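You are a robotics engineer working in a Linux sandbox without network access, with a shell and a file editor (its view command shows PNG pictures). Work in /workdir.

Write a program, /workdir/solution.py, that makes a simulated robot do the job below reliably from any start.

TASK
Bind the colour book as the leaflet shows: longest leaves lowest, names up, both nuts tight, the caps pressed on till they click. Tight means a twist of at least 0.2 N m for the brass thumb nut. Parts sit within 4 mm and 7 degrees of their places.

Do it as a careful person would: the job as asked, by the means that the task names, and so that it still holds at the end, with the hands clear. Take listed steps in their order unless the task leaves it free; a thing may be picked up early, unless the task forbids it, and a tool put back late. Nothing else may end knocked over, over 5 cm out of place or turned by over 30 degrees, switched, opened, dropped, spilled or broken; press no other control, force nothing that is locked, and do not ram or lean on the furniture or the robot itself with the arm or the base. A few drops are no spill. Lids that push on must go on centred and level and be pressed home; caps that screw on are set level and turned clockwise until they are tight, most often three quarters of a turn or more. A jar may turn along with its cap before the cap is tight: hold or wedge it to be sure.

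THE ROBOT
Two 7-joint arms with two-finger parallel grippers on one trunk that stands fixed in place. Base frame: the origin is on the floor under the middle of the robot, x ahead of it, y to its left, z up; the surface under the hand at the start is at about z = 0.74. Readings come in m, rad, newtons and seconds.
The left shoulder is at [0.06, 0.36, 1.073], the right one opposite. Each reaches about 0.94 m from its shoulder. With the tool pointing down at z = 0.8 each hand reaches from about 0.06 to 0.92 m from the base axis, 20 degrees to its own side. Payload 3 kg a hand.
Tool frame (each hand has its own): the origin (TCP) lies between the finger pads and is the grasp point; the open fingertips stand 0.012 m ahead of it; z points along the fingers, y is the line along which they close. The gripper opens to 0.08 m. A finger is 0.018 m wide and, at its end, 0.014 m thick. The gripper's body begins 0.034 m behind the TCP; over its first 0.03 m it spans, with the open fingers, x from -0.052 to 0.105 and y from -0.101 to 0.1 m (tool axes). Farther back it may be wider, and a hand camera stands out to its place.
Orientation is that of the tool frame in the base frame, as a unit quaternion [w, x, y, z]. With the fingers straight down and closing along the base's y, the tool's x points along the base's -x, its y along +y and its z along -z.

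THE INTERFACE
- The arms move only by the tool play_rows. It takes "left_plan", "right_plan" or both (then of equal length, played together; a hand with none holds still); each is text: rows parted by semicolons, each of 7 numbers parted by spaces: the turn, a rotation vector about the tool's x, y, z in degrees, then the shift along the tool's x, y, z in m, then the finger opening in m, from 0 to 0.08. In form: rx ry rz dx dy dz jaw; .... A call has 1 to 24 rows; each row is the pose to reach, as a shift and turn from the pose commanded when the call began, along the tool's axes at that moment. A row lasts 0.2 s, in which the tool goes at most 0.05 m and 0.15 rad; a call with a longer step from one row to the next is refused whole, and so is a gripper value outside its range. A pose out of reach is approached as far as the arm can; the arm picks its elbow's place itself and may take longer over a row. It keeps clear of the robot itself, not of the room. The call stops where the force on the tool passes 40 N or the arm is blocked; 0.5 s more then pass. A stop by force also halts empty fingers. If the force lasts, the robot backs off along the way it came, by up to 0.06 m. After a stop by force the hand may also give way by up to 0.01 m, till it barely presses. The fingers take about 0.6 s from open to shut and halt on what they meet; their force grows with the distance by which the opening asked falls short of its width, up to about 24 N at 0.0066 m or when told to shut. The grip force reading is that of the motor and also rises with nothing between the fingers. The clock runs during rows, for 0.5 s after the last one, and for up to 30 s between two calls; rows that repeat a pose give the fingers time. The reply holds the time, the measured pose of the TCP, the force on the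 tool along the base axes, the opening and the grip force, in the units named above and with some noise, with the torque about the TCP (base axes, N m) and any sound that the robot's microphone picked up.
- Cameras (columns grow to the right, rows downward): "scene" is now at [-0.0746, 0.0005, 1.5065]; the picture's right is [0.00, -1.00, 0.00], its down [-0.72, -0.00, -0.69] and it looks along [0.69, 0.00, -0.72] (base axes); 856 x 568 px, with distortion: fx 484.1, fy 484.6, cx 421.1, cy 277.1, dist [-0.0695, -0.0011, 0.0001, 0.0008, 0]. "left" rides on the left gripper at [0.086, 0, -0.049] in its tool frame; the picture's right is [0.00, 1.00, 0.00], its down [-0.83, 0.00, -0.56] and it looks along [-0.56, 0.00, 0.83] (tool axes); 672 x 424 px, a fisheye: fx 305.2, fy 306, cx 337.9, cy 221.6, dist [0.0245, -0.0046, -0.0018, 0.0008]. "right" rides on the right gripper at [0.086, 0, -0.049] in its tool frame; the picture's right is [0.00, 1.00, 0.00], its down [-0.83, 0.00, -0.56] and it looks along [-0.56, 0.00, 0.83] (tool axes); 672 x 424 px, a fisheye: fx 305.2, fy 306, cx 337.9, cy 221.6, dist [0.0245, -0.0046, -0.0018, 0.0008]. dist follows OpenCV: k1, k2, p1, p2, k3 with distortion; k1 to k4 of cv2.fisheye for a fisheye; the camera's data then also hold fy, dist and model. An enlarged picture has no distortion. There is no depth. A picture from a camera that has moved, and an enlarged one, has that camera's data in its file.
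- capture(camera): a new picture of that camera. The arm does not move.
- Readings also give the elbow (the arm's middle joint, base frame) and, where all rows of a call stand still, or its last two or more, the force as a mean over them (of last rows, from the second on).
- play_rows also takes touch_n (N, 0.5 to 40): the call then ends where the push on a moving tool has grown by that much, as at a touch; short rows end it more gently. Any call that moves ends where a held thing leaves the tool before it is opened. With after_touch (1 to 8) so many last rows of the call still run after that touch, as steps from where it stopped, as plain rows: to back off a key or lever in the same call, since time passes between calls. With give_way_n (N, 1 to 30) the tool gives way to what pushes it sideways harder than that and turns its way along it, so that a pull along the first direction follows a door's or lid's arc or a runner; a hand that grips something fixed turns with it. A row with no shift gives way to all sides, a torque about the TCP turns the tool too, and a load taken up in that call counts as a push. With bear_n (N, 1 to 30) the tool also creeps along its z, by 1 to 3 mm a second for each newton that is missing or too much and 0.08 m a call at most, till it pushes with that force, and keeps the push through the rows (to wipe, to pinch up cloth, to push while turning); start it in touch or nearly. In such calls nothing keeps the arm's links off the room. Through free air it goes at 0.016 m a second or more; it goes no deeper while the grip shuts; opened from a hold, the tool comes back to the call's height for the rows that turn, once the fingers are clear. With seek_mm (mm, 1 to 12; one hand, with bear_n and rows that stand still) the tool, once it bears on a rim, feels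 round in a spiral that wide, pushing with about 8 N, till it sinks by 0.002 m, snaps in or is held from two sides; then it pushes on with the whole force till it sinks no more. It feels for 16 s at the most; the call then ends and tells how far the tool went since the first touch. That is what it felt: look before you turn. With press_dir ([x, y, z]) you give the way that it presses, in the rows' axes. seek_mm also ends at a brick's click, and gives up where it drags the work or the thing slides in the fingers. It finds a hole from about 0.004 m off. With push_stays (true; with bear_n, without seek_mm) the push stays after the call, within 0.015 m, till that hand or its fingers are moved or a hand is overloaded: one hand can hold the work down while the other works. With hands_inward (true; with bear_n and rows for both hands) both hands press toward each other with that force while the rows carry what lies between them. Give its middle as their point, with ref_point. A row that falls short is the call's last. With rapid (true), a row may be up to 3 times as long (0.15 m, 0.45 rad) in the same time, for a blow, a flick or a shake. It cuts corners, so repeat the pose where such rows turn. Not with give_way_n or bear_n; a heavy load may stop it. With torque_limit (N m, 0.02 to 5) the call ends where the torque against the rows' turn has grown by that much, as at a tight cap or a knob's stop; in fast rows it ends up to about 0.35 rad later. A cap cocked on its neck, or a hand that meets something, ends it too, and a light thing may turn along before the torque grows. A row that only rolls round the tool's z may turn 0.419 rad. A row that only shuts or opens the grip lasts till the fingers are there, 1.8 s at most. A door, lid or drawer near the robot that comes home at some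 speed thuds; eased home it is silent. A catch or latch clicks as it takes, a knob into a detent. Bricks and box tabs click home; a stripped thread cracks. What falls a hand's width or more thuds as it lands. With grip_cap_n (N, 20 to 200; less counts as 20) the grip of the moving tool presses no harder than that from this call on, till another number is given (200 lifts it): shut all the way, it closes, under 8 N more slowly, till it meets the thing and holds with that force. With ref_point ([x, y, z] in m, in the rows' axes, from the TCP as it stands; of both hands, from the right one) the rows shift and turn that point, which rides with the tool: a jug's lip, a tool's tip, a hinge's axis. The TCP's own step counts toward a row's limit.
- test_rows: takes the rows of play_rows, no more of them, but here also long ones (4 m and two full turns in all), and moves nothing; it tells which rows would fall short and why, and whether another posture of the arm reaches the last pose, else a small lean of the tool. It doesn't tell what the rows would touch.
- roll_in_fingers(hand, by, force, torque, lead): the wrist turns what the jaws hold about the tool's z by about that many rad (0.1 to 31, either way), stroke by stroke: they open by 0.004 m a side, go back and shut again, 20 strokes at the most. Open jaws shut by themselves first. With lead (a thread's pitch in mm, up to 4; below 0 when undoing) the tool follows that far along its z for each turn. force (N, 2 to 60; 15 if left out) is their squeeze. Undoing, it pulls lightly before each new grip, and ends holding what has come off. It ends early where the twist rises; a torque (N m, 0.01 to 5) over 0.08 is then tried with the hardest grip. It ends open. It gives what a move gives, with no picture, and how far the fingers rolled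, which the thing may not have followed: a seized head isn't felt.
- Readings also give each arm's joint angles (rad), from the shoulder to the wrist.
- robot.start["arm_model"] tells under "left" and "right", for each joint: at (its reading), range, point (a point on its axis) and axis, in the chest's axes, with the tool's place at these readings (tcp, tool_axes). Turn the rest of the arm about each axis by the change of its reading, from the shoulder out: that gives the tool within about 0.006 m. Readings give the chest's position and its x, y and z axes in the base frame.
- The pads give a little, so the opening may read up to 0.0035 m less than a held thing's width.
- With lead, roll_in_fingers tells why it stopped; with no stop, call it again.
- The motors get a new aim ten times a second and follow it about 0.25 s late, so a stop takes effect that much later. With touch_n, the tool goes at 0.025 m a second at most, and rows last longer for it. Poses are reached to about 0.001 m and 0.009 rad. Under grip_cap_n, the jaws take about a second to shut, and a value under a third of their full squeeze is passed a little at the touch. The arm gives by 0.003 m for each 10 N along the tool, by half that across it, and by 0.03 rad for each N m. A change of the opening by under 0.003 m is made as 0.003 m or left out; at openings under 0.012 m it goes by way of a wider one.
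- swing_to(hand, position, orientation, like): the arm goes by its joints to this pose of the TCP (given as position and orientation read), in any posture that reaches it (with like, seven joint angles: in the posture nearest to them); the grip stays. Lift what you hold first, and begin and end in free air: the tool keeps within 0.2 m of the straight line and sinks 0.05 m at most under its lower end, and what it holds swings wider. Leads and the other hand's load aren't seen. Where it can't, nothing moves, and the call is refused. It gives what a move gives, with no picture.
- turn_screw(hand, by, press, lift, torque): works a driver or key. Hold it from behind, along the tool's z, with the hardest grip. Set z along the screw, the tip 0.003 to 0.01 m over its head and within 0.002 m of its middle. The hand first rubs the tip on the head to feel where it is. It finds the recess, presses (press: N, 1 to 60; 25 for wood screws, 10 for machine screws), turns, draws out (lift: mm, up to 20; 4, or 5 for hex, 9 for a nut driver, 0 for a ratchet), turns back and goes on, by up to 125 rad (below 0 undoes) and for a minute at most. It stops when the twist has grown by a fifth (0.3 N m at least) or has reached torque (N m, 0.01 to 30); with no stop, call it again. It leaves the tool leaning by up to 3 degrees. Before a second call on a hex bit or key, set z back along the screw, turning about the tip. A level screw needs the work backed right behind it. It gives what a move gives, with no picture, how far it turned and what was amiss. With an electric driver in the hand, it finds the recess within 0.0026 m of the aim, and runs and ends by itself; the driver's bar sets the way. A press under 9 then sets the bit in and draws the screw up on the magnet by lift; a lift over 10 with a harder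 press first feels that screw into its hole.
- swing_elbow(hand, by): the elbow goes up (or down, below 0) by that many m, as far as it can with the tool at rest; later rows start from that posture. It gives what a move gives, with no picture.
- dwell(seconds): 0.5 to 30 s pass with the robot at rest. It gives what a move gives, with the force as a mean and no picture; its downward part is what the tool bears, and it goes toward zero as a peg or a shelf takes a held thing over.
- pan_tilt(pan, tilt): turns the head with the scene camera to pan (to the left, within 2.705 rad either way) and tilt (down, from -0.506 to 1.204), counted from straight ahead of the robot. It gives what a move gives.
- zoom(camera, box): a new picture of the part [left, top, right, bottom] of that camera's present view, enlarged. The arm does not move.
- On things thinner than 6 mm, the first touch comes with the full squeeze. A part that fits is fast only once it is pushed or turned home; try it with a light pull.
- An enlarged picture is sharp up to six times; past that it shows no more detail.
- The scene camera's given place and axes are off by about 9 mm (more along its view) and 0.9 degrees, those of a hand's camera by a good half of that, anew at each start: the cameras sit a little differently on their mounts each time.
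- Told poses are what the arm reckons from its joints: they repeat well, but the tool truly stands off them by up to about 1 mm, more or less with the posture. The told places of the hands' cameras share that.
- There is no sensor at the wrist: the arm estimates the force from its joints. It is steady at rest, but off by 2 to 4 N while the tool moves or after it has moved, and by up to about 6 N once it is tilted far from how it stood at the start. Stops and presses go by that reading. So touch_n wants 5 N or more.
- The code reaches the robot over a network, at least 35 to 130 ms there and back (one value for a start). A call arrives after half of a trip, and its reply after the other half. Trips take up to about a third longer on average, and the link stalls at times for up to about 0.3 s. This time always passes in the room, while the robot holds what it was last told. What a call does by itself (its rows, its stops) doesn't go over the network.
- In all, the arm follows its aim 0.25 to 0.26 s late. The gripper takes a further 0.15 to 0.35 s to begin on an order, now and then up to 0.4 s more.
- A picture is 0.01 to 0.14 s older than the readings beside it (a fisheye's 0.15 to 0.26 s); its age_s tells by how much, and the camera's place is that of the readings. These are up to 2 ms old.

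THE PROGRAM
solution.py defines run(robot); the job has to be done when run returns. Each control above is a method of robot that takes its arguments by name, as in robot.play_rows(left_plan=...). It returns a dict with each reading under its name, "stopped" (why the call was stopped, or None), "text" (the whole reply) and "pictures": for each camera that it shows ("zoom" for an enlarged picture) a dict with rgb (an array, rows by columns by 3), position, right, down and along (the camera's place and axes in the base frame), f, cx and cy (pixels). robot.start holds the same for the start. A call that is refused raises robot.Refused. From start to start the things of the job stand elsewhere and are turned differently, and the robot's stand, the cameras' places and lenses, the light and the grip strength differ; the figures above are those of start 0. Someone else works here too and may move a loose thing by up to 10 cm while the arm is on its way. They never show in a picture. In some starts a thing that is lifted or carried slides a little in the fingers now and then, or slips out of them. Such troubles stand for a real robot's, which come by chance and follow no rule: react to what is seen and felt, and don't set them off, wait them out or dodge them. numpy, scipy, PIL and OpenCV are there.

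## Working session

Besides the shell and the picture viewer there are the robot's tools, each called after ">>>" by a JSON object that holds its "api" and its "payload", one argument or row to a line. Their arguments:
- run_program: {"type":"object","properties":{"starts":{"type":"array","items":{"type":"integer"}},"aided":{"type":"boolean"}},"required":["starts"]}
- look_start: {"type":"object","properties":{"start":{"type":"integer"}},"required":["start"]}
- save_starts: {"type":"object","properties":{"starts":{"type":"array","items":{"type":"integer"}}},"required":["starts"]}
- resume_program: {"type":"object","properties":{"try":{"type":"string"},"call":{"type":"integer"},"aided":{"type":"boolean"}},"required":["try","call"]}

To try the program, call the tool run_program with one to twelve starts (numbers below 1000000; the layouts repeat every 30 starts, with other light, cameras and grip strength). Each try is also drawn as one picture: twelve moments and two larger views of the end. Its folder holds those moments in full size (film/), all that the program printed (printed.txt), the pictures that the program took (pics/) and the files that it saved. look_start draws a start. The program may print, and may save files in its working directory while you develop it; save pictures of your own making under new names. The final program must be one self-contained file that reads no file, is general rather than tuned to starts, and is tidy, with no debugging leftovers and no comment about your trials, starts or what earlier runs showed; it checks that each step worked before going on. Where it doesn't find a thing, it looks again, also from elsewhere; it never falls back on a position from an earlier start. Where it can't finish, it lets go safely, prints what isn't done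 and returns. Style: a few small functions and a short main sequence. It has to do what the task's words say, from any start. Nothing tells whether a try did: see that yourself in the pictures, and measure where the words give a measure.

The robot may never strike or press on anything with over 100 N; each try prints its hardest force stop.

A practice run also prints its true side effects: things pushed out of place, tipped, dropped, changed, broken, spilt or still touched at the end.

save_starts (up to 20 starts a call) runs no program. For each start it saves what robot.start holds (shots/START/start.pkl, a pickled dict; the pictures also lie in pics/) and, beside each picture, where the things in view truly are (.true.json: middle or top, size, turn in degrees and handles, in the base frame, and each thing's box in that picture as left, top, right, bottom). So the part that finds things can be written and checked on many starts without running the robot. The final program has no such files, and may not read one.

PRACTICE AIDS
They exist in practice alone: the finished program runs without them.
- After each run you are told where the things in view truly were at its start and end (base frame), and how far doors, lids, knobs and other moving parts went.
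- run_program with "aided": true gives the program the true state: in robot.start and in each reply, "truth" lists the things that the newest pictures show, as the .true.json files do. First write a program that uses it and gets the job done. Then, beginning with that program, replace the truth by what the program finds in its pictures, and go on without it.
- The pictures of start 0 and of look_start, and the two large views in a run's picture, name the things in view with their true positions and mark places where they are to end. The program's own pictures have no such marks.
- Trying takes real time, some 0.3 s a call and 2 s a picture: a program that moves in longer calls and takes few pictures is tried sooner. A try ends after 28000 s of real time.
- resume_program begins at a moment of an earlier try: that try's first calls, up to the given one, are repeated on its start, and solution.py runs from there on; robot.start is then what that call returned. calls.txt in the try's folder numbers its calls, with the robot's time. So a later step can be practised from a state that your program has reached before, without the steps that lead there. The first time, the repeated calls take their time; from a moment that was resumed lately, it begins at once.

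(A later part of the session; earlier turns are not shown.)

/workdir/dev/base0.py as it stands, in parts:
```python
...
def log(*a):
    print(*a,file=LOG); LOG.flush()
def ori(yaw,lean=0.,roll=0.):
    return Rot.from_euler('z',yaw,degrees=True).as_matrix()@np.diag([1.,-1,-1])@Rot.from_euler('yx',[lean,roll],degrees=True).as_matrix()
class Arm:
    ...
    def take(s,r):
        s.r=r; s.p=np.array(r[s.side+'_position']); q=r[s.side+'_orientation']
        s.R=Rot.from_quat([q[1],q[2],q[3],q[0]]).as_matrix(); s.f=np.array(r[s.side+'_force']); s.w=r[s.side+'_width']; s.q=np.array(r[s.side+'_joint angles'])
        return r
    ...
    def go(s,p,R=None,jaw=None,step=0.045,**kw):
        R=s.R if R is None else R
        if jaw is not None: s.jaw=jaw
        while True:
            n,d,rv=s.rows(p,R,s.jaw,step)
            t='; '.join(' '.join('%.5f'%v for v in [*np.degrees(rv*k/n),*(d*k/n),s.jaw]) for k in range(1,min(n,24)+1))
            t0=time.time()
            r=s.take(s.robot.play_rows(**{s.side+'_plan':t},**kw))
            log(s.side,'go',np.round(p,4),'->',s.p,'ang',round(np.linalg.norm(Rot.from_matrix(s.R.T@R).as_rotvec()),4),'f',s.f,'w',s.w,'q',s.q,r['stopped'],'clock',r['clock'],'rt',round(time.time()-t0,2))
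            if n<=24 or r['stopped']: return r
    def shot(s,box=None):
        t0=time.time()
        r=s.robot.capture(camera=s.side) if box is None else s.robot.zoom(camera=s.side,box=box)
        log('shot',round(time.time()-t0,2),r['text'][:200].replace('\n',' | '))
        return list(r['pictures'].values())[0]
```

View /tmp/a.png

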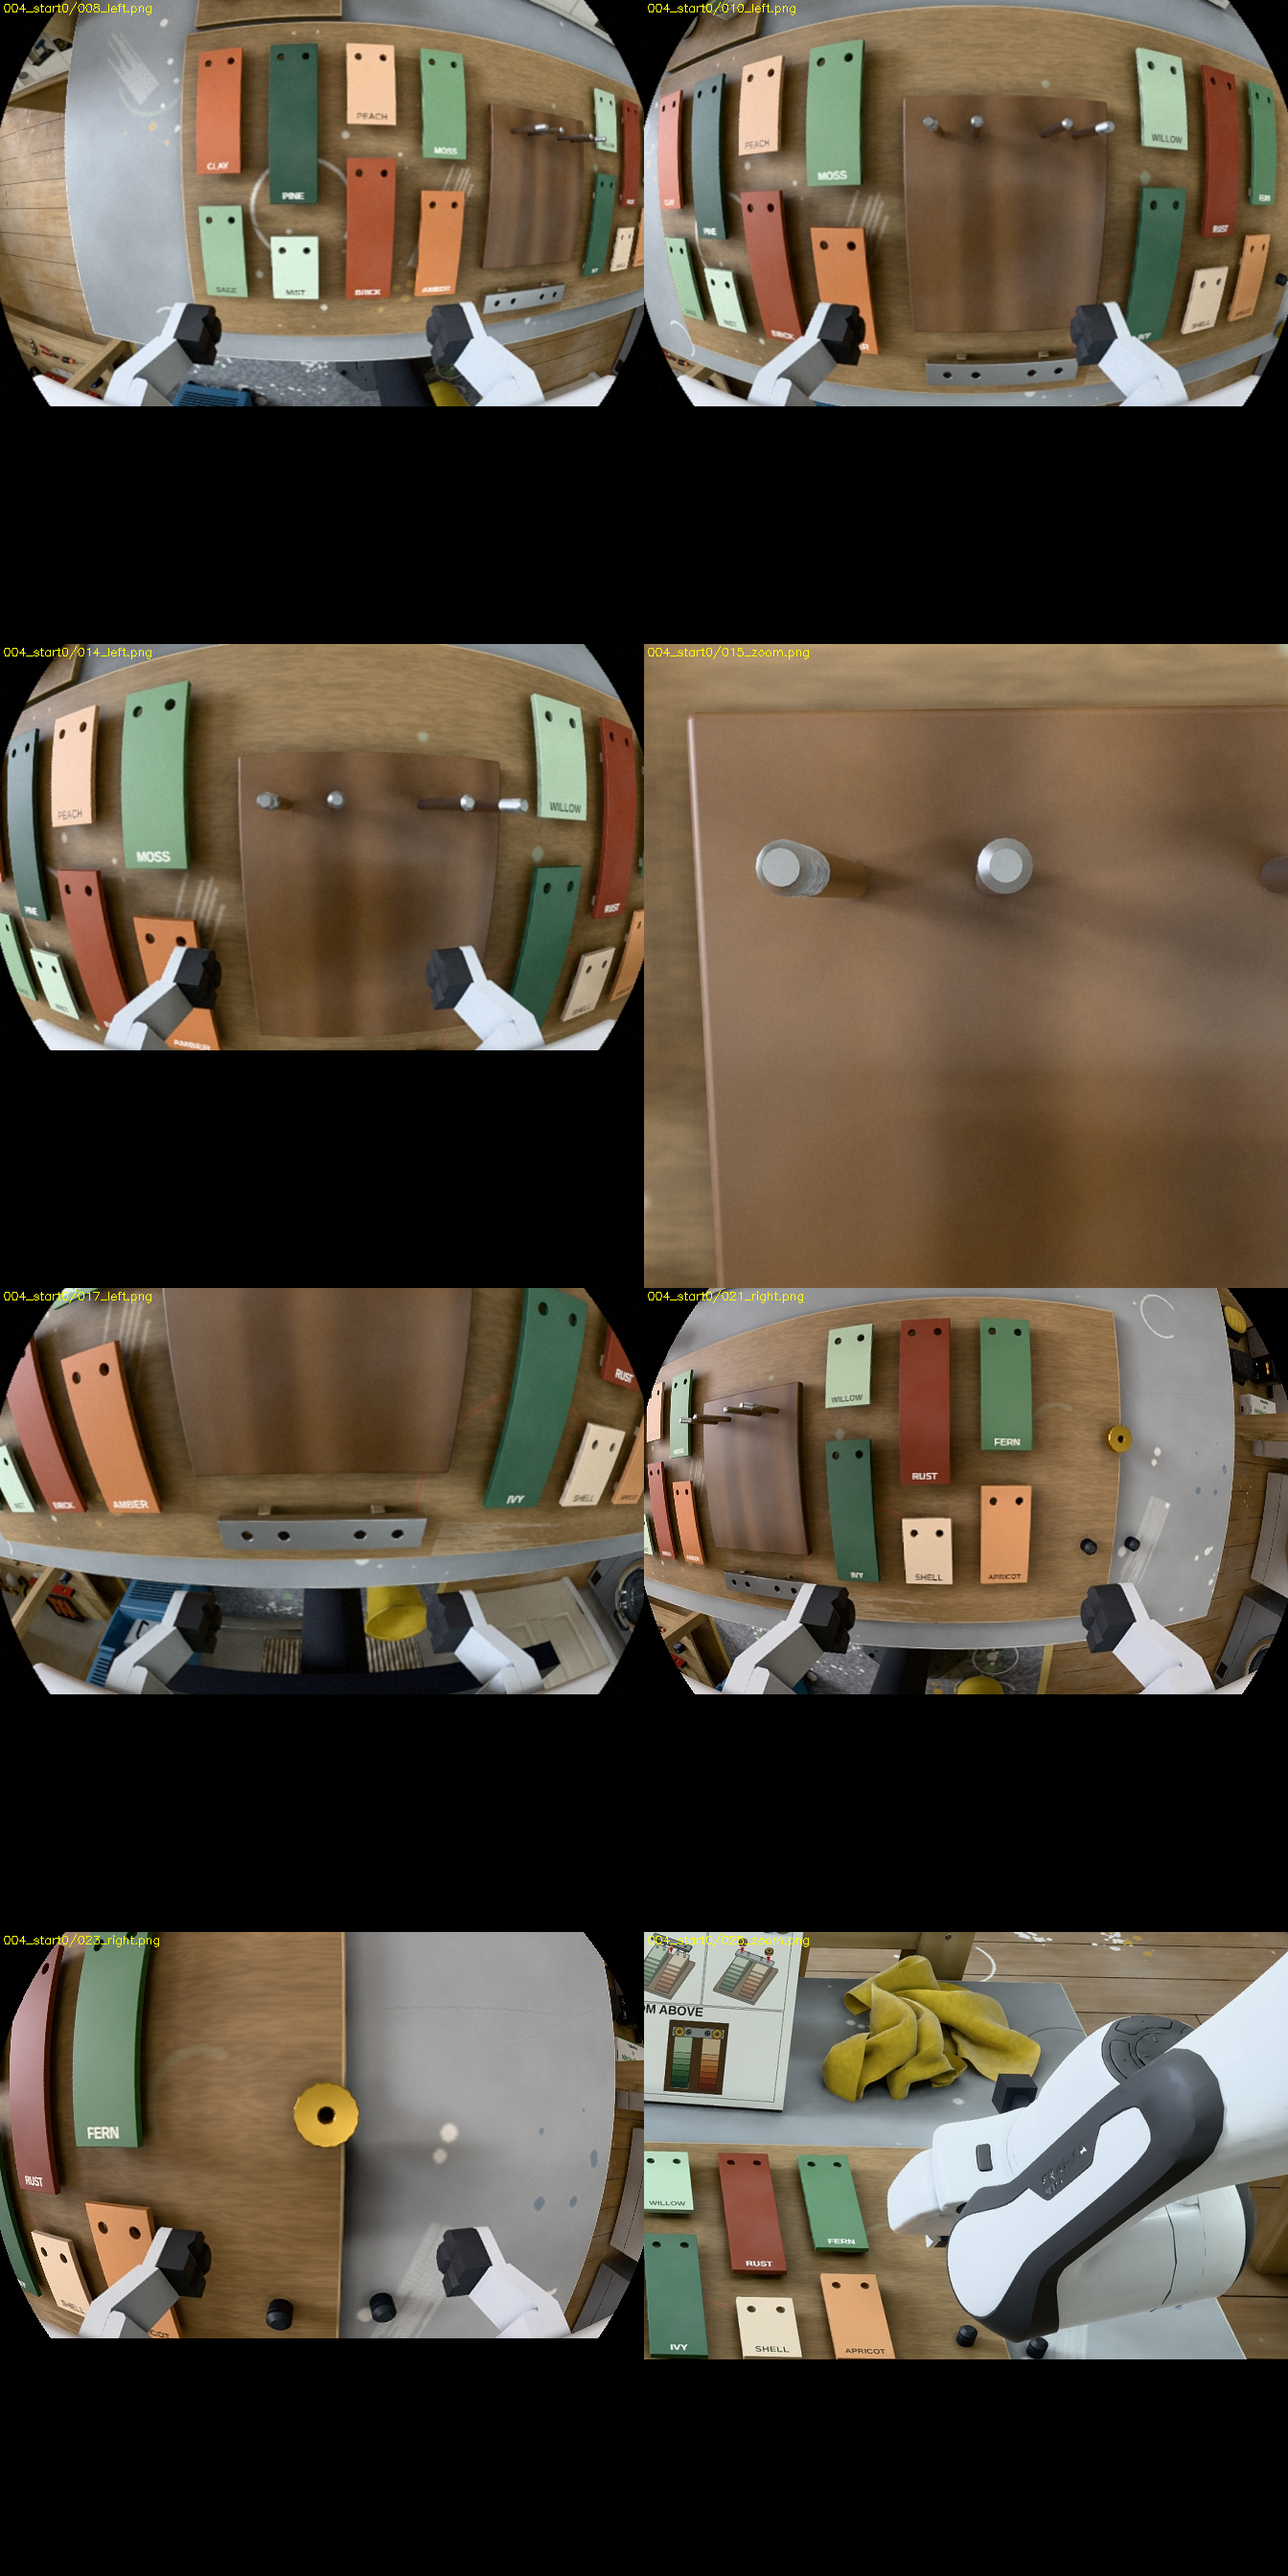

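```bash
cd /workdir; cat > dev/e2.py <<'EOF'
CAM=np.array([0.086,0,-0.049]); AX=np.array([-0.56,0,0.83])
def look(T,yaw,lean,d):
    R=ori(yaw,lean); return np.array(T)-R@(CAM+AX*d),R
def run(robot):
    L,R=Arm(robot,'left'),Arm(robot,'right')
    bar=[t for t in robot.start['truth'] if t['name']=='clamp bar'][0]['centre']
    bx,by=bar[0]+0.19,bar[1]
    data=[]
    for A,s in ((L,1),(R,-1)):
        A.go([0.5,s*0.4,1.0],ori(s*90)); A.go([0.5,s*0.4,1.0],ori(s*20,10))
    for A,s in ((L,1),(R,-1)):
        T=[bx-0.03,by+s*0.2,0.762]
        for yaw,lean,d in ((0,25,0.24),(0,25,0.17),(s*50,10,0.18),(s*90,10,0.19),(s*130,10,0.19),(s*180,10,0.19),(s*90,35,0.2),(s*45,35,0.2),(0,5,0.18),(-s*25,30,0.19),(0,40,0.2)):
            p,Q=look(T,yaw,lean,d); A.go(p,Q)
            data.append(('cal',A.side,A.shot([126,10,546,423]),A.p,A.R,A.q))
        for dx,dy,dz,yaw in ((0,0.036,0.1,0),(0,0.0,0.1,0),(-0.04,0.036,0.09,0),(0.02,0.06,0.09,0),(0,-0.036,0.09,0),(0,0,0.09,-s*20)):
            p,Q=look([bx+dx-0.01,by+s*dy,0.83],yaw,25,dz+0.02); A.go(p,Q)
            data.append(('post',A.side,A.shot([176,90,500,330]),A.p,A.R,A.q))
        A.go([0.5,s*0.4,1.0],ori(s*20,10))
    pickle.dump((data,robot.start['truth']),open('data.pkl','wb'))
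EOF
cat dev/base0.py dev/e2.py > solution.py
```

```text
(no output)
```

>>> {"api": "run_program", "payload": {
  "starts": [0,2],
  "aided": true
}}

```text
start 0: the program ran to its end; ended at 80 s after 74 calls; force stops 0; side effects: none; picture: runs/005_start0/film.png
truly, at the start (base frame, m): clay shade leaf middle [0.796, 0.372, 0.759], turned -90.0 degrees; sage shade leaf middle [0.653, 0.372, 0.759], turned -90.0 degrees; pine shade leaf middle [0.781, 0.298, 0.759], turned -90.0 degrees; mist shade leaf middle [0.638, 0.298, 0.759], turned -90.0 degrees; peach shade leaf middle [0.819, 0.224, 0.759], turned -90.0 degrees; brick shade leaf middle [0.676, 0.224, 0.759], turned -90.0 degrees; moss shade leaf middle [0.804, 0.15, 0.759], turned -90.0 degrees; amber shade leaf middle [0.661, 0.15, 0.759], turned -90.0 degrees; willow shade leaf middle [0.818, -0.11, 0.759], turned -90.0 degrees; ivy shade leaf middle [0.675, -0.11, 0.759], turned -90.0 degrees; rust shade leaf middle [0.781, -0.184, 0.759], turned -90.0 degrees; shell shade leaf middle [0.638, -0.184, 0.759], turned -90.0 degrees; fern shade leaf middle [0.796, -0.258, 0.759], turned -90.0 degrees; apricot shade leaf middle [0.653, -0.258, 0.759], turned -90.0 degrees; clamp bar middle [0.588, 0.02, 0.76], turned -90.0 degrees; brass thumb nut middle [0.747, -0.371, 0.756], turned 157.0 degrees
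truly, at the end (base frame, m): clay shade leaf middle [0.796, 0.372, 0.759], turned -90.0 degrees; sage shade leaf middle [0.653, 0.372, 0.759], turned -90.0 degrees; pine shade leaf middle [0.781, 0.298, 0.759], turned -90.0 degrees; mist shade leaf middle [0.638, 0.298, 0.759], turned -90.0 degrees; peach shade leaf middle [0.819, 0.224, 0.759], turned -90.0 degrees; brick shade leaf middle [0.676, 0.224, 0.759], turned -90.0 degrees; moss shade leaf middle [0.804, 0.15, 0.759], turned -90.0 degrees; amber shade leaf middle [0.661, 0.15, 0.759], turned -90.0 degrees; willow shade leaf middle [0.818, -0.11, 0.759], turned -90.0 degrees; ivy shade leaf middle [0.675, -0.11, 0.759], turned -90.0 degrees; rust shade leaf middle [0.781, -0.184, 0.759], turned -90.0 degrees; shell shade leaf middle [0.638, -0.184, 0.759], turned -90.0 degrees; fern shade leaf middle [0.796, -0.258, 0.759], turned -90.0 degrees; apricot shade leaf middle [0.653, -0.258, 0.759], turned -90.0 degrees; clamp bar middle [0.588, 0.02, 0.76], turned -90.0 degrees; brass thumb nut middle [0.747, -0.371, 0.756], turned 157.0 degrees

start 2: the program ran to its end; ended at 81 s after 74 calls; force stops 0; side effects: none; picture: runs/005_start2/film.png
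truly, at the start (base frame, m): clay shade leaf middle [0.846, 0.422, 0.759], turned -90.0 degrees; sage shade leaf middle [0.703, 0.422, 0.759], turned -90.0 degrees; pine shade leaf middle [0.831, 0.348, 0.759], turned -90.0 degrees; mist shade leaf middle [0.688, 0.348, 0.759], turned -90.0 degrees; peach shade leaf middle [0.869, 0.274, 0.759], turned -90.0 degrees; brick shade leaf middle [0.726, 0.274, 0.759], turned -90.0 degrees; moss shade leaf middle [0.854, 0.2, 0.759], turned -90.0 degrees; amber shade leaf middle [0.711, 0.2, 0.759], turned -90.0 degrees; willow shade leaf middle [0.868, -0.06, 0.759], turned -90.0 degrees; ivy shade leaf middle [0.725, -0.06, 0.759], turned -90.0 degrees; rust shade leaf middle [0.831, -0.134, 0.759], turned -90.0 degrees; shell shade leaf middle [0.688, -0.134, 0.759], turned -90.0 degrees; fern shade leaf middle [0.846, -0.208, 0.759], turned -90.0 degrees; apricot shade leaf middle [0.703, -0.208, 0.759], turned -90.0 degrees; clamp bar middle [0.638, 0.07, 0.76], turned -90.0 degrees; brass thumb nut middle [0.86, -0.339, 0.751], turned 54.0 degrees
truly, at the end (base frame, m): clay shade leaf middle [0.846, 0.422, 0.759], turned -90.0 degrees; sage shade leaf middle [0.703, 0.422, 0.759], turned -90.0 degrees; pine shade leaf middle [0.831, 0.348, 0.759], turned -90.0 degrees; mist shade leaf middle [0.688, 0.348, 0.759], turned -90.0 degrees; peach shade leaf middle [0.869, 0.274, 0.759], turned -90.0 degrees; brick shade leaf middle [0.726, 0.274, 0.759], turned -90.0 degrees; moss shade leaf middle [0.854, 0.2, 0.759], turned -90.0 degrees; amber shade leaf middle [0.711, 0.2, 0.759], turned -90.0 degrees; willow shade leaf middle [0.868, -0.06, 0.759], turned -90.0 degrees; ivy shade leaf middle [0.725,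 -0.06, 0.759], turned -90.0 degrees; rust shade leaf middle [0.831, -0.134, 0.759], turned -90.0 degrees; shell shade leaf middle [0.688, -0.134, 0.759], turned -90.0 degrees; fern shade leaf middle [0.846, -0.208, 0.759], turned -90.0 degrees; apricot shade leaf middle [0.703, -0.208, 0.759], turned -90.0 degrees; clamp bar middle [0.638, 0.07, 0.76], turned -90.0 degrees; brass thumb nut middle [0.86, -0.339, 0.751], turned 54.0 degrees
```

```bash
cd /workdir; ls runs; d=$(ls -d runs/* | tail -1); grep -v shot $d/log.txt | cut -c1-200
```

```text
001_start0
003_start1
003_start10
003_start11
003_start2
003_start4
003_start5
004_start0
005_start0
005_start2
left go [0.5 0.4 1. ] -> [0.4999 0.4    0.9995] ang 0.0047 f [-0.2 -2.7 -1.2] w 0.0799 q [ 0.077 -0.222 -0.168  2.513 -0.044  0.85  -1.627] None clock 3.1 rt 2.17
left go [0.5 0.4 1. ] -> [0.5    0.3996 1.0001] ang 0.0101 f [-0.8 -1.4 -1.3] w 0.0799 q [ 0.208 -0.305 -0.298  2.637 -0.229  0.632 -2.712] None clock 5.5 rt 1.63
right go [ 0.5 -0.4  1. ] -> [ 0.5004 -0.4001  0.9997] ang 0.0035 f [-0.8 -0.1 -1.9] w 0.0799 q [ 0.134 -0.225 -0.225  2.515 -0.065  0.846 -1.614] None clock 8.6 rt 2.64
right go [ 0.5 -0.4  1. ] -> [ 0.4991 -0.3997  1.0006] ang 0.0042 f [-0.9 -1.2 -2.5] w 0.0799 q [ 0.258 -0.311 -0.349  2.634 -0.257  0.648 -2.684] None clock 11.0 rt 1.66
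left go [0.7784 0.27   0.9186] -> [0.779  0.2725 0.9171] ang 0.009 f [-0.6 -2.1 -1.2] w 0.0799 q [ 0.236  0.565 -0.119  1.838 -0.019  0.314 -2.971] None clock 13.4 rt 2.05
left go [0.7674 0.27   0.8494] -> [0.7676 0.2704 0.8497] ang 0.0042 f [-1.1  0.1 -0.4] w 0.0799 q [ 0.236  0.672 -0.11   1.868  0.026  0.175 -3.002] None clock 14.6 rt 0.76
left go [0.7962 0.2678 0.8634] -> [0.7959 0.2671 0.8638] ang 0.0053 f [-1.1 -1.4 -2.4] w 0.0799 q [ 0.433  0.836 -0.363  1.442  0.154  0.82  -2.171] None clock 16.8 rt 1.61
left go [0.798  0.2712 0.8726] -> [0.7977 0.2706 0.8721] ang 0.0055 f [-2.7 -1.1 -3.6] w 0.0799 q [ 0.499  0.925 -0.499  1.285  0.26   1.042 -1.527] None clock 18.5 rt 1.09
left go [0.7972 0.2709 0.8726] -> [0.7978 0.2719 0.8725] ang 0.0086 f [-1.2 -2.9  0.2] w 0.0799 q [ 0.497  1.028 -0.588  1.107  0.393  1.253 -0.899] None clock 20.3 rt 1.1
left go [0.7968 0.27   0.8726] -> [0.7965 0.2693 0.8725] ang 0.0068 f [-2.7 -2.2 -1.4] w 0.0799 q [ 0.447  1.079 -0.611  1.002  0.557  1.386 -0.096] None clock 22.4 rt 1.26
left go [0.798  0.2242 0.8728] -> [0.7982 0.2253 0.8728] ang 0.0069 f [ 0.4 -0.7 -1.3] w 0.0799 q [ 0.677  1.168 -0.693  0.981  0.047  1.309 -1.293] None clock 25.6 rt 1.96
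left go [0.7656 0.2376 0.8728] -> [0.7655 0.2368 0.8724] ang 0.0036 f [-1.2 -2.9 -2.5] w 0.0799 q [ 0.84   0.806 -0.689  1.773 -0.197  0.436 -1.805] None clock 27.7 rt 1.48
left go [0.804  0.27   0.8633] -> [0.8032 0.2705 0.8636] ang 0.0064 f [-2.1 -1.5 -2.1] w 0.0799 q [ 0.148  0.82  -0.035  1.4    0.024  0.838 -3.037] None clock 29.9 rt 1.43
left go [0.7648 0.2855 0.8663] -> [0.7651 0.2852 0.8666] ang 0.0088 f [-1.2 -1.6 -1.2] w 0.0799 q [-0.258  0.667  0.368  1.929 -0.049  0.094 -3.547] None clock 31.6 rt 1.19
left go [0.7427 0.27   0.8683] -> [0.7426 0.2698 0.8682] ang 0.004 f [ 0.   1.7 -1.3] w 0.0799 q [ 0.367  0.63  -0.225  2.082  0.065 -0.239 -2.978] None clock 33.5 rt 1.45
left go [0.7796 0.106  0.8679] -> [0.7793 0.1064 0.8681] ang 0.0037 f [-0.6 -0.5 -1.9] w 0.0799 q [ 0.637  0.792 -0.326  1.625  0.131  0.36  -2.805] None clock 35.1 rt 0.99
left go [0.7796 0.07   0.8679] -> [0.7803 0.0694 0.8683] ang 0.0041 f [ 0.7 -2.1 -1.7] w 0.0799 q [ 0.675  0.833 -0.332  1.552  0.112  0.396 -2.74 ] None clock 36.2 rt 0.69
left go [0.738 0.106 0.858] -> [0.7377 0.1065 0.858 ] ang 0.0042 f [-2.  -1.9 -1.9] w 0.0799 q [ 0.707  0.717 -0.354  1.808  0.148  0.253 -2.798] None clock 37.5 rt 0.98
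left go [0.798 0.13  0.858] -> [0.7986 0.1303 0.8582] ang 0.0045 f [ 0.  -1.  -1.2] w 0.0799 q [ 0.572  0.833 -0.302  1.573  0.136  0.356 -2.847] None clock 38.8 rt 0.91
left go [0.778 0.034 0.858] -> [0.7783 0.0347 0.8577] ang 0.0064 f [-1.7 -1.  -1.9] w 0.0799 q [ 0.737  0.899 -0.365  1.47   0.12   0.433 -2.681] None clock 40.1 rt 0.9
left go [0.7804 0.0837 0.858 ] -> [0.7801 0.0827 0.8578] ang 0.0068 f [-0.2 -1.3 -2.8] w 0.0799 q [ 0.428  0.799 -0.063  1.602  0.108  0.3   -3.197] None clock 41.7 rt 1.07
left go [0.5 0.4 1. ] -> [0.4995 0.3994 0.9998] ang 0.0063 f [-1.7 -2.4 -2.4] w 0.0799 q [ 0.368 -0.325 -0.463  2.634 -0.312  0.649 -2.646] None clock 44.5 rt 1.77
right go [ 0.7784 -0.13    0.9186] -> [ 0.7805 -0.1309  0.9189] ang 0.0051 f [-1.5 -2.9 -0.3] w 0.0799 q [ 0.452  0.653 -0.155  1.674 -0.124  0.415 -2.686] None clock 46.9 rt 2.2
right go [ 0.7674 -0.13    0.8494] -> [ 0.7668 -0.1305  0.8491] ang 0.0064 f [-1.  -0.6 -0.5] w 0.0799 q [ 0.459  0.75  -0.161  1.717 -0.155  0.274 -2.632] None clock 48.1 rt 0.8
right go [ 0.7962 -0.1278  0.8634] -> [ 0.7961 -0.1276  0.8639] ang 0.0029 f [-0.2  1.4 -0.9] w 0.0799 q [ 0.534  0.948 -0.297  1.206  0.091  0.951 -1.957] None clock 50.2 rt 1.48
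right go [ 0.798  -0.1312  0.8726] -> [ 0.7979 -0.1308  0.8728] ang 0.0036 f [ 0.1 -0.8 -1.7] w 0.0799 q [ 0.545  1.059 -0.382  0.972  0.18   1.208 -1.302] None clock 52.2 rt 1.37
right go [ 0.7972 -0.1309  0.8726] -> [ 0.7983 -0.1311  0.8719] ang 0.0029 f [ 0.5 -1.8 -1.5] w 0.0799 q [ 0.469  1.23  -0.407  0.632  0.288  1.468 -0.627] None clock 54.1 rt 1.33
right go [ 0.7968 -0.13    0.8726] -> [ 0.7967 -0.1304  0.8729] ang 0.0043 f [-1.  -1.2  0.1] w 0.0799 q [ 0.305  1.243 -0.049  0.553  0.096  1.51   0.272] None clock 56.4 rt 1.66
right go [ 0.798  -0.0842  0.8728] -> [ 0.7964 -0.1302  0.8728] ang 1.5983 f [-1.5 -1.8  0.1] w 0.0799 q [ 0.304  1.307 -0.052  0.436  0.094  1.566  0.258] None clock 57.5 rt 0.85
right go [ 0.7656 -0.0976  0.8728] -> [ 0.7926 -0.1292  0.873 ] ang 2.2881 f [-2.3 -1.8 -1.4] w 0.0799 q [ 0.312  1.299 -0.056  0.45   0.077  1.576  0.204] None clock 58.5 rt 0.66
right go [ 0.804  -0.13    0.8633] -> [ 0.8051 -0.1303  0.8631] ang 0.0086 f [-2.1 -0.2 -1.4] w 0.0799 q [ 0.084  0.974  0.342  1.171 -0.379  0.969 -2.667] None clock 63.6 rt 3.74
right go [ 0.7648 -0.1455  0.8663] -> [ 0.7639 -0.1457  0.8664] ang 0.0045 f [-2.  -1.4 -1.9] w 0.0799 q [-0.105  0.749  0.38   1.787 -0.609  0.162 -2.883] None clock 65.5 rt 1.39
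right go [ 0.7427 -0.13    0.8683] -> [ 0.7428 -0.1306  0.8683] ang 0.002 f [-1.5 -1.4 -0.2] w 0.0799 q [ 0.721  0.728 -0.508  1.894 -0.649 -0.086 -2.037] None clock 67.8 rt 1.56
right go [0.7796 0.034  0.8679] -> [0.7802 0.0335 0.868 ] ang 0.0031 f [-0.3  0.1  0.6] w 0.0799 q [ 0.531  0.955 -0.014  1.243 -0.368  0.593 -2.346] None clock 69.5 rt 1.17
right go [0.7796 0.07   0.8679] -> [0.7802 0.0704 0.8685] ang 0.0042 f [-2.1 -1.1 -0.7] w 0.0799 q [ 0.567  1.04  -0.003  1.084 -0.361  0.677 -2.33 ] None clock 71.3 rt 1.07
right go [0.738 0.034 0.858] -> [0.7383 0.0353 0.857 ] ang 0.0042 f [ 1.  -1.2 -0.7] w 0.0799 q [ 0.592  0.853 -0.063  1.457 -0.386  0.487 -2.271] None clock 73.2 rt 1.22
right go [0.798 0.01  0.858] -> [0.7972 0.0099 0.8592] ang 0.0007 f [-0.9 -0.4 -1.4] w 0.0799 q [ 0.49   0.984 -0.012  1.216 -0.347  0.581 -2.4  ] None clock 74.3 rt 0.8
right go [0.778 0.106 0.858] -> [0.7785 0.1054 0.8573] ang 0.0046 f [-1.2 -1.2 -0.6] w 0.0799 q [ 0.613  1.169 -0.009  0.873 -0.351  0.766 -2.314] None clock 75.7 rt 0.98
right go [0.7804 0.0563 0.858 ] -> [0.7808 0.0579 0.8573] ang 0.0097 f [-0.5 -2.  -0.2] w 0.0799 q [ 0.422  1.009  0.152  1.208 -0.377  0.515 -2.73 ] None clock 77.2 rt 1.11
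right go [ 0.5 -0.4  1. ] -> [ 0.5    -0.4007  1.0016] ang 0.0061 f [-0.6 -0.1  0.3] w 0.0799 q [ 0.    -0.293 -0.086  2.63  -0.113  0.641 -2.793] None clock 80.7 rt 2.77
```

```bash
cd /workdir; cat > dev/vis0.py <<'EOF'
import numpy as np, cv2, pickle
from scipy.spatial.transform import Rotation as Rot
from scipy.optimize import least_squares
from scipy import ndimage as ndi
class View:
    def __init__(s,pic,fix=np.zeros(6)):
        s.pic=pic; s.rgb=pic['rgb']; s.fix(fix)
    def fix(s,c):
        p=s.pic; M=np.array([p['right'],p['down'],p['along']],float)
        u,_,v=np.linalg.svd(M); M=u@v
        s.C=np.array(p['position'])+M.T@c[3:6]; s.M=Rot.from_rotvec(c[:3]).as_matrix()@M
    def project(s,P):
        p=s.pic; X=(np.asarray(P)-s.C)@s.M.T; z=np.maximum(X[...,2],1e-4); x,y=X[...,0]/z,X[...,1]/z
        k=p.get('dist'); r2=x*x+y*y
        if p.get('model')=='fisheye':
            r=np.sqrt(r2)+1e-9; t=np.arctan(r); g=t*(1+k[0]*t**2+k[1]*t**4+k[2]*t**6+k[3]*t**8)/r; x,y=x*g,y*g
        elif k is not None:
            g=1+k[0]*r2+k[1]*r2**2; x,y=x*g+2*k[2]*x*y+k[3]*(r2+2*x*x),y*g+k[2]*(r2+2*y*y)+2*k[3]*x*y
        return np.stack([p['f']*x+p['cx'],p.get('fy',p['f'])*y+p['cy']],-1)
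    def sample(s,P):
        uv=s.project(P).astype(np.float32)
        return cv2.remap(s.rgb,uv[...,0],uv[...,1],cv2.INTER_LINEAR).astype(np.float32)
    def ray(s,uv):
        p=s.pic; uv=np.asarray(uv,float)
        d=np.stack([(uv[...,0]-p['cx'])/p['f'],(uv[...,1]-p['cy'])/p['f'],np.ones(uv.shape[:-1])],-1)@s.M
        return d
    def onplane(s,uv,z):
        d=s.ray(uv); return s.C+d*((z-s.C[2])/d[...,2])[...,None]
    def top(s,c,size,res):
        a=(np.arange(int(size[0]/res))-int(size[0]/res)/2+.5)*res; b=(np.arange(int(size[1]/res))-int(size[1]/res)/2+.5)*res
        P=np.stack(np.broadcast_arrays(c[0]-a[:,None],c[1]-b[None,:],c[2]),-1)
        return s.sample(P),P
def circle(v,c,r,span):
    a=np.linspace(0,2*np.pi,48,endpoint=False); n=np.stack([np.cos(a),np.sin(a),0*a],1); c=np.array(c,float)
    for it in range(3):
        t=np.linspace(-span,span,41); im=v.sample(c+n[:,None]*(r+t)[None,:,None])
        g=ndi.gaussian_filter1d(im,1.5,axis=1,order=1).sum(2)
        i=np.clip(g.argmax(1),1,39); k=np.arange(48); y0,y1,y2=g[k,i-1],g[k,i],g[k,i+1]
        d=t[i]+np.clip(0.5*(y0-y2)/(y0-2*y1+y2-1e-9),-1,1)*(t[1]-t[0])
        A=np.c_[n[:,:2],np.ones(48)]; w=np.ones(48)
        for _ in range(8):
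            x=np.linalg.lstsq(A*w[:,None],d*w,rcond=None)[0]; e=A@x-d; w=1/np.sqrt(1+(e/0.00015)**2)
        c[:2]+=x[:2]; r+=x[2]; span=max(span*0.6,0.001)
    return c,r,np.median(abs(e)),np.median(y1)
EOF
cat > dev/t1.py <<'EOF'
import sys; sys.path.insert(0,'dev')
from vis0 import *
np.set_printoptions(precision=4,suppress=True,linewidth=180)
for run in ['runs/005_start0','runs/005_start2']:
  data,truth=pickle.load(open(run+'/data.pkl','rb'))
  for side in ('left','right'):
    H=[]
    for t in truth:
        if 'leaf' in t['name'] and (t['centre'][1]>truth[14]['centre'][1])==(side=='left'):
            for s in (-1,1): H.append([t['centre'][0]+t['size'][1]/2-0.012,t['centre'][1]+s*0.012,0.762])
    H=np.array(H); V=[View(d[2]) for d in data if d[0]=='cal' and d[1]==side]
    obs=[];rs=[]
    for i,v in enumerate(V):
        for j,h in enumerate(H):
            uv=v.project(h)
            if not(15<uv[0]<v.rgb.shape[1]-15 and 15<uv[1]<v.rgb.shape[0]-15): continue
            im,P=v.top(h,(0.02,0.02),0.0005); g=ndi.gaussian_filter(np.log(im.mean(2)+10),4)-ndi.gaussian_filter(np.log(im.mean(2)+10),8)
            c0=P.reshape(-1,3)[g.argmin()]
            c,r,e,st=circle(v,c0,0.004,0.002)
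            if e<0.00012 and 0.003<r<0.005: obs.append((i,j,*v.project(c))); rs.append(r)
    obs=np.array(obs); I=obs[:,0].astype(int); J=obs[:,1].astype(int)
    def res(x):
        out=np.zeros((len(obs),2)); X=x[6:].reshape(-1,3)
        for i,v in enumerate(V):
            v.fix(x[:6]); m=I==i; out[m]=v.project(X[J[m]])-obs[m,2:]
        return out.ravel()
    s=least_squares(res,np.r_[np.zeros(6),H.ravel()],loss='soft_l1',f_scale=0.5,x_scale=0.001)
    e=res(s.x).reshape(-1,2); X=s.x[6:].reshape(-1,3)
    print(run,side,len(obs),'r',np.median(rs),'fix deg',np.degrees(s.x[:3]),'mm',s.x[3:6]*1e3,'f',V[0].pic['f'],V[0].rgb.shape)
    for i in range(len(V)): print('  view',i,(I==i).sum(),'mean',e[I==i].mean(0),'sd',e[I==i].std(0))
    print(' X-H mean',(X-H).mean(0)*1e3,'sd',(X-H).std(0)*1e3,'pitch',np.linalg.norm(X[0::2]-X[1::2],axis=1).mean())
    np.save(run+'/fix_'+side+'.npy',s.x[:6])
EOF
python3 dev/t1.py
```

```text
runs/005_start0 left 142 r 0.003602539886862745 fix deg [-0.187   0.2029  0.0906] mm [ 0.4241 -1.985  -3.4236] f 334.6 (672, 672, 3)
  view 0 15 mean [-0.0564  0.0113] sd [0.3419 0.1396]
  view 1 14 mean [-0.3297 -0.1659] sd [0.2007 0.1638]
  view 2 12 mean [-0.5226  0.1482] sd [0.5319 0.4309]
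  view 3 13 mean [-0.0638 -1.7689] sd [0.541  0.5577]
  view 4 10 mean [-0.1311  0.4822] sd [0.56   0.1424]
  view 5 9 mean [ 0.5895 -0.0765] sd [0.4439 0.1502]
  view 6 14 mean [-0.1357  0.9281] sd [0.2148 0.4974]
  view 7 16 mean [ 0.0324 -0.2619] sd [0.4759 0.4472]
  view 8 12 mean [1.4239 0.2299] sd [0.4678 0.2002]
  view 9 13 mean [-0.9901 -0.1016] sd [0.3415 0.2406]
  view 10 14 mean [1.4188 0.0179] sd [0.3492 0.2197]
 X-H mean [-2.4068  0.9592 -1.6797] sd [0.7578 0.8642 0.5759] pitch 0.024261466482229044
runs/005_start0 right 121 r 0.003935502849786423 fix deg [ 0.0752 -0.169   0.5859] mm [-0.0557  2.973   7.6453] f 334.6 (672, 672, 3)
  view 0 11 mean [0.16   0.1419] sd [0.1117 0.2244]
  view 1 11 mean [ 0.2199 -0.4671] sd [0.3472 0.5062]
  view 2 11 mean [-1.377   1.5175] sd [0.1293 0.7061]
  view 3 11 mean [-0.1498  2.9165] sd [0.4543 0.9501]
  view 4 11 mean [-0.2839 -0.2374] sd [0.3078 0.4545]
  view 5 12 mean [-0.1717 -0.3111] sd [0.2761 0.1599]
  view 6 11 mean [ 1.1385 -0.1854] sd [0.2036 0.2255]
  view 7 12 mean [-0.4982 -0.2026] sd [0.2285 0.2573]
  view 8 12 mean [ 1.8528 -0.373 ] sd [0.5287 0.2173]
  view 9 9 mean [-1.6681 -0.1181] sd [0.4442 0.1705]
  view 10 10 mean [1.3857 1.1332] sd [0.8926 0.8467]
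 X-H mean [-0.3835  1.9019 -0.6613] sd [0.5172 1.2585 0.7275] pitch 0.02407279427871722
runs/005_start2 left 145 r 0.0035798729387777474 fix deg [ 0.1182 -0.5292 -0.0569] mm [ 0.2557  0.0688 -5.7802] f 334.6 (672, 672, 3)
  view 0 16 mean [ 0.1279 -0.1105] sd [0.1651 0.238 ]
  view 1 13 mean [0.0605 0.1837] sd [0.3343 0.6181]
  view 2 12 mean [-0.8004 -0.0171] sd [0.6358 0.2243]
  view 3 12 mean [0.3794 0.53  ] sd [0.2518 0.2882]
  view 4 12 mean [0.1171 0.3561] sd [0.3779 0.4338]
  view 5 11 mean [2.5391 0.2077] sd [0.6257 0.3501]
  view 6 15 mean [-1.2135  0.6192] sd [0.5318 0.2977]
  view 7 16 mean [-0.7599 -1.181 ] sd [0.4625 0.6653]
  view 8 11 mean [-0.9012 -0.8634] sd [0.1992 0.3174]
  view 9 13 mean [ 0.9788 -0.178 ] sd [0.7829 0.2646]
  view 10 14 mean [1.8879 0.0736] sd [0.5863 0.3881]
 X-H mean [-2.3396  0.7731 -1.8373] sd [0.707  0.9943 0.7015] pitch 0.023690222761731564
runs/005_start2 right 121 r 0.0036254735182163753 fix deg [-0.3245 -0.1044  0.1173] mm [ -1.8366   2.2275 -10.8379] f 334.6 (672, 672, 3)
  view 0 12 mean [0.3964 0.8712] sd [0.3039 0.4381]
  view 1 11 mean [ 0.3588 -0.3135] sd [0.1955 0.1876]
  view 2 11 mean [ 1.0418 -1.5394] sd [0.3491 0.6949]
  view 3 11 mean [-0.1185  0.311 ] sd [0.2682 0.3149]
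  view 4 12 mean [-0.3982 -0.2533] sd [0.3153 0.287 ]
  view 5 9 mean [-0.1172 -0.0851] sd [0.1222 0.1742]
  view 6 10 mean [0.2223 0.5258] sd [0.2074 0.1847]
  view 7 10 mean [ 0.2658 -0.0084] sd [0.2293 0.1614]
  view 8 12 mean [-1.3895  0.2909] sd [0.9944 0.5537]
  view 9 12 mean [-0.111  -0.4825] sd [0.1628 0.3628]
  view 10 11 mean [-0.4206  0.3537] sd [0.1785 0.2827]
 X-H mean [-2.051   0.5756  0.5773] sd [1.7662 1.4568 0.1748] pitch 0.02451316125768055
```

```bash
cd /workdir; python3 - <<'EOF'
s=open('dev/base0.py').read()
s=s.replace("""            t='; '.join(' '.join('%.5f'%v for v in [*np.degrees(rv*k/n),*(d*k/n),s.jaw]) for k in range(1,min(n,24)+1))
""","""            u=np.cumsum([0.5]+[1.]*(n-1)+[0.4,0.1,0]); u=u/u[-1]; n=len(u)
            t='; '.join(' '.join('%.5f'%v for v in [*np.degrees(rv*k),*(d*k),s.jaw]) for k in u[:24])
""")
open('dev/base0.py','w').write(s)
s=open('dev/e2.py').read()
s=s.replace("T=[bx-0.03,by+s*0.2,0.762]","T=[bx-0.06,by+s*0.2,0.762]")
s=s.replace("""A.go(p,Q)
            data.append(('cal',A.side,A.shot([126,10,546,423]),A.p,A.R,A.q))""","""A.go(p,Q)
            A.take(robot.dwell(seconds=0.5)); log('  dw',A.p,A.q)
            data.append(('cal',A.side,A.shot([186,70,486,370]),A.p,A.R,A.q)); log('  cam',data[-1][2]['position'])""")
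s=s.replace("""A.go(p,Q)
            data.append(('post'""","""A.go(p,Q); A.take(robot.dwell(seconds=0.5))
            data.append(('post'""")
s=s.replace("(s*130,10,0.19),(s*180,10,0.19),(s*90,35,0.2),","(s*120,10,0.19),(s*90,35,0.2),")
open('dev/e2.py','w').write(s)
EOF
cat dev/base0.py dev/e2.py > solution.py
```

```text
(no output)
```

>>> {"api": "run_program", "payload": {
  "starts": [0],
  "aided": true
}}

```text
start 0: the program ran to its end; ended at 125 s after 102 calls; force stops 0; side effects: none; picture: runs/006_start0/film.png
truly, at the start (base frame, m): clay shade leaf middle [0.796, 0.372, 0.759], turned -90.0 degrees; sage shade leaf middle [0.653, 0.372, 0.759], turned -90.0 degrees; pine shade leaf middle [0.781, 0.298, 0.759], turned -90.0 degrees; mist shade leaf middle [0.638, 0.298, 0.759], turned -90.0 degrees; peach shade leaf middle [0.819, 0.224, 0.759], turned -90.0 degrees; brick shade leaf middle [0.676, 0.224, 0.759], turned -90.0 degrees; moss shade leaf middle [0.804, 0.15, 0.759], turned -90.0 degrees; amber shade leaf middle [0.661, 0.15, 0.759], turned -90.0 degrees; willow shade leaf middle [0.818, -0.11, 0.759], turned -90.0 degrees; ivy shade leaf middle [0.675, -0.11, 0.759], turned -90.0 degrees; rust shade leaf middle [0.781, -0.184, 0.759], turned -90.0 degrees; shell shade leaf middle [0.638, -0.184, 0.759], turned -90.0 degrees; fern shade leaf middle [0.796, -0.258, 0.759], turned -90.0 degrees; apricot shade leaf middle [0.653, -0.258, 0.759], turned -90.0 degrees; clamp bar middle [0.588, 0.02, 0.76], turned -90.0 degrees; brass thumb nut middle [0.747, -0.371, 0.756], turned 157.0 degrees
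truly, at the end (base frame, m): clay shade leaf middle [0.796, 0.372, 0.759], turned -90.0 degrees; sage shade leaf middle [0.653, 0.372, 0.759], turned -90.0 degrees; pine shade leaf middle [0.781, 0.298, 0.759], turned -90.0 degrees; mist shade leaf middle [0.638, 0.298, 0.759], turned -90.0 degrees; peach shade leaf middle [0.819, 0.224, 0.759], turned -90.0 degrees; brick shade leaf middle [0.676, 0.224, 0.759], turned -90.0 degrees; moss shade leaf middle [0.804, 0.15, 0.759], turned -90.0 degrees; amber shade leaf middle [0.661, 0.15, 0.759], turned -90.0 degrees; willow shade leaf middle [0.818, -0.11, 0.759], turned -90.0 degrees; ivy shade leaf middle [0.675, -0.11, 0.759], turned -90.0 degrees; rust shade leaf middle [0.781, -0.184, 0.759], turned -90.0 degrees; shell shade leaf middle [0.638, -0.184, 0.759], turned -90.0 degrees; fern shade leaf middle [0.796, -0.258, 0.759], turned -90.0 degrees; apricot shade leaf middle [0.653, -0.258, 0.759], turned -90.0 degrees; clamp bar middle [0.588, 0.02, 0.76], turned -90.0 degrees; brass thumb nut middle [0.747, -0.371, 0.756], turned 157.0 degrees
```

```bash
cd /workdir; d=$(ls -d runs/* | tail -1); grep -v shot $d/log.txt | cut -c1-150 | sed -n 5,22p; sed -i "s#\['runs/005_start0','runs/005_start2'\]#sys.argv[1:]#; s/\/2-0.012/\/2-0.014/" dev/t1.py; python3 dev/t1.py $d
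```

```text
left go [0.6984 0.22   0.9186] -> [0.6983 0.2199 0.9187] ang 0.0065 f [0.4 1.5 0. ] w 0.0799 q [ 0.36   0.393 -0.154  2.121 -0.192  0.216 -2.731] None
  dw [0.6982 0.22   0.9187] [ 0.36   0.393 -0.154  2.121 -0.192  0.216 -2.731]
  cam [0.7559 0.2193 0.9982]
left go [0.6874 0.22   0.8494] -> [0.6882 0.2198 0.849 ] ang 0.0055 f [ 0.8  2.3 -0.3] w 0.0799 q [ 0.372  0.531 -0.173  2.14  -0.232  0.051 -2.669] N
  dw [0.6882 0.2198 0.8492] [ 0.372  0.531 -0.173  2.14  -0.23   0.052 -2.669]
  cam [0.7451 0.22   0.9291]
left go [0.7162 0.2178 0.8634] -> [0.7158 0.2178 0.8638] ang 0.0048 f [ 0.8  2.9 -0.6] w 0.0799 q [ 0.548  0.628 -0.339  1.796  0.052  0.675 -2.03 ] N
  dw [0.7158 0.2178 0.8636] [ 0.548  0.63  -0.339  1.794  0.052  0.675 -2.03 ]
  cam [0.7648 0.2755 0.9261]
left go [0.718  0.2212 0.8726] -> [0.7182 0.221  0.8727] ang 0.0078 f [-0.2  2.6 -1.7] w 0.0799 q [ 0.649  0.695 -0.476  1.676  0.169  0.88  -1.424] N
  dw [0.7182 0.2211 0.8728] [ 0.649  0.695 -0.476  1.676  0.169  0.88  -1.424]
  cam [0.7186 0.2971 0.9352]
left go [0.7174 0.2211 0.8726] -> [0.7178 0.2213 0.8717] ang 0.004 f [-1.4  2.7  0.1] w 0.0799 q [ 0.684  0.761 -0.553  1.583  0.291  1.026 -0.974] No
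  dw [0.7178 0.2213 0.8718] [ 0.684  0.761 -0.553  1.583  0.291  1.026 -0.974]
  cam [0.6798 0.2866 0.934 ]
left go [0.718  0.1742 0.8728] -> [0.717  0.1743 0.8735] ang 0.0042 f [ 0.6  2.8 -2.1] w 0.0799 q [ 0.873  0.909 -0.628  1.426 -0.087  1.166 -1.133] N
  dw [0.717  0.1742 0.8736] [ 0.873  0.909 -0.628  1.426 -0.086  1.166 -1.133]
  cam [0.7166 0.216  0.9622]
runs/006_start0 left 60 r 0.00366243226285486 fix deg [-0.1011  0.2801  0.4767] mm [ 0.7311 -2.4221 -3.1484] f 577.4 (672, 672, 3)
  view 0 6 mean [-0.5552  0.1012] sd [0.2879 0.0874]
  view 1 5 mean [ 0.6501 -0.4262] sd [0.2921 0.1339]
  view 2 5 mean [0.1777 0.3781] sd [0.148  0.0482]
  view 3 5 mean [0.0898 0.2461] sd [0.0699 0.3161]
  view 4 8 mean [-0.0028 -0.3551] sd [0.3931 0.3661]
  view 5 6 mean [ 0.1114 -0.2836] sd [0.3419 0.1698]
  view 6 7 mean [-0.1087  0.3291] sd [0.0935 0.2606]
  view 7 6 mean [-1.0424  0.069 ] sd [0.6645 0.1378]
  view 8 6 mean [-0.5242 -0.3413] sd [0.3016 0.2766]
  view 9 6 mean [2.1344 0.4961] sd [0.6238 0.4567]
 X-H mean [ 6.0391  4.0955 -4.68  ] sd [10.3822 12.648   9.5185] pitch 0.028639596771694715
runs/006_start0 right 60 r 0.003908113602025801 fix deg [ 0.1046 -0.2755 -0.2002] mm [-0.3851  3.0329  8.5114] f 577.4 (672, 672, 3)
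  view 0 6 mean [0.1547 0.4103] sd [0.235  0.1677]
  view 1 5 mean [ 0.6577 -0.4569] sd [0.354  0.1715]
  view 2 5 mean [-0.3221  0.397 ] sd [0.2223 0.1403]
  view 3 5 mean [-0.756  -0.2941] sd [0.2407 0.1662]
  view 4 8 mean [0.6205 0.0259] sd [0.5863 0.1089]
  view 5 6 mean [0.2482 0.2301] sd [0.4045 0.6059]
  view 6 8 mean [-0.0134 -1.5275] sd [0.1042 0.6701]
  view 7 6 mean [-0.0215 -0.0881] sd [0.1722 0.0423]
  view 8 6 mean [-0.0375  0.8695] sd [0.3551 0.8471]
  view 9 5 mean [-3.2035  0.4327] sd [1.0761 0.6129]
 X-H mean [ 0.9454  2.9249 -0.7807] sd [3.2607 9.0541 1.999 ] pitch 0.03054907671779403
```

```bash
cd /workdir; cat > dev/t2.py <<'EOF'
import sys; sys.path.insert(0,'dev')
from vis0 import *
np.set_printoptions(precision=4,suppress=True,linewidth=180)
rows=[]
for run,bx,by in [('runs/006_start0',0.778,0.02),('runs/005_start2',0.828,0.07)]:
  data,truth=pickle.load(open(run+'/data.pkl','rb'))
  for side in ('left','right'):
    fix=np.load(run+'/fix_'+side+'.npy')
    V=[View(d[2],fix) for d in data if d[0]=='post' and d[1]==side]
    rows.append(np.hstack([v.top((bx,by,0.822),(0.035,0.13),0.00022)[0] for v in V[:5:2][1:]]))
    rows.append(np.hstack([v.top((bx,by,0.822),(0.035,0.13),0.00022)[0] for v in V[:2]]))
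cv2.imwrite('/tmp/a.png',np.vstack(rows)[:,:,::-1])
EOF
python3 dev/t2.py
```

```text
[ WARN:0@0.414] global loadsave.cpp:1063 imwrite_ Unsupported depth image for selected encoder is fallbacked to CV_8U.
```

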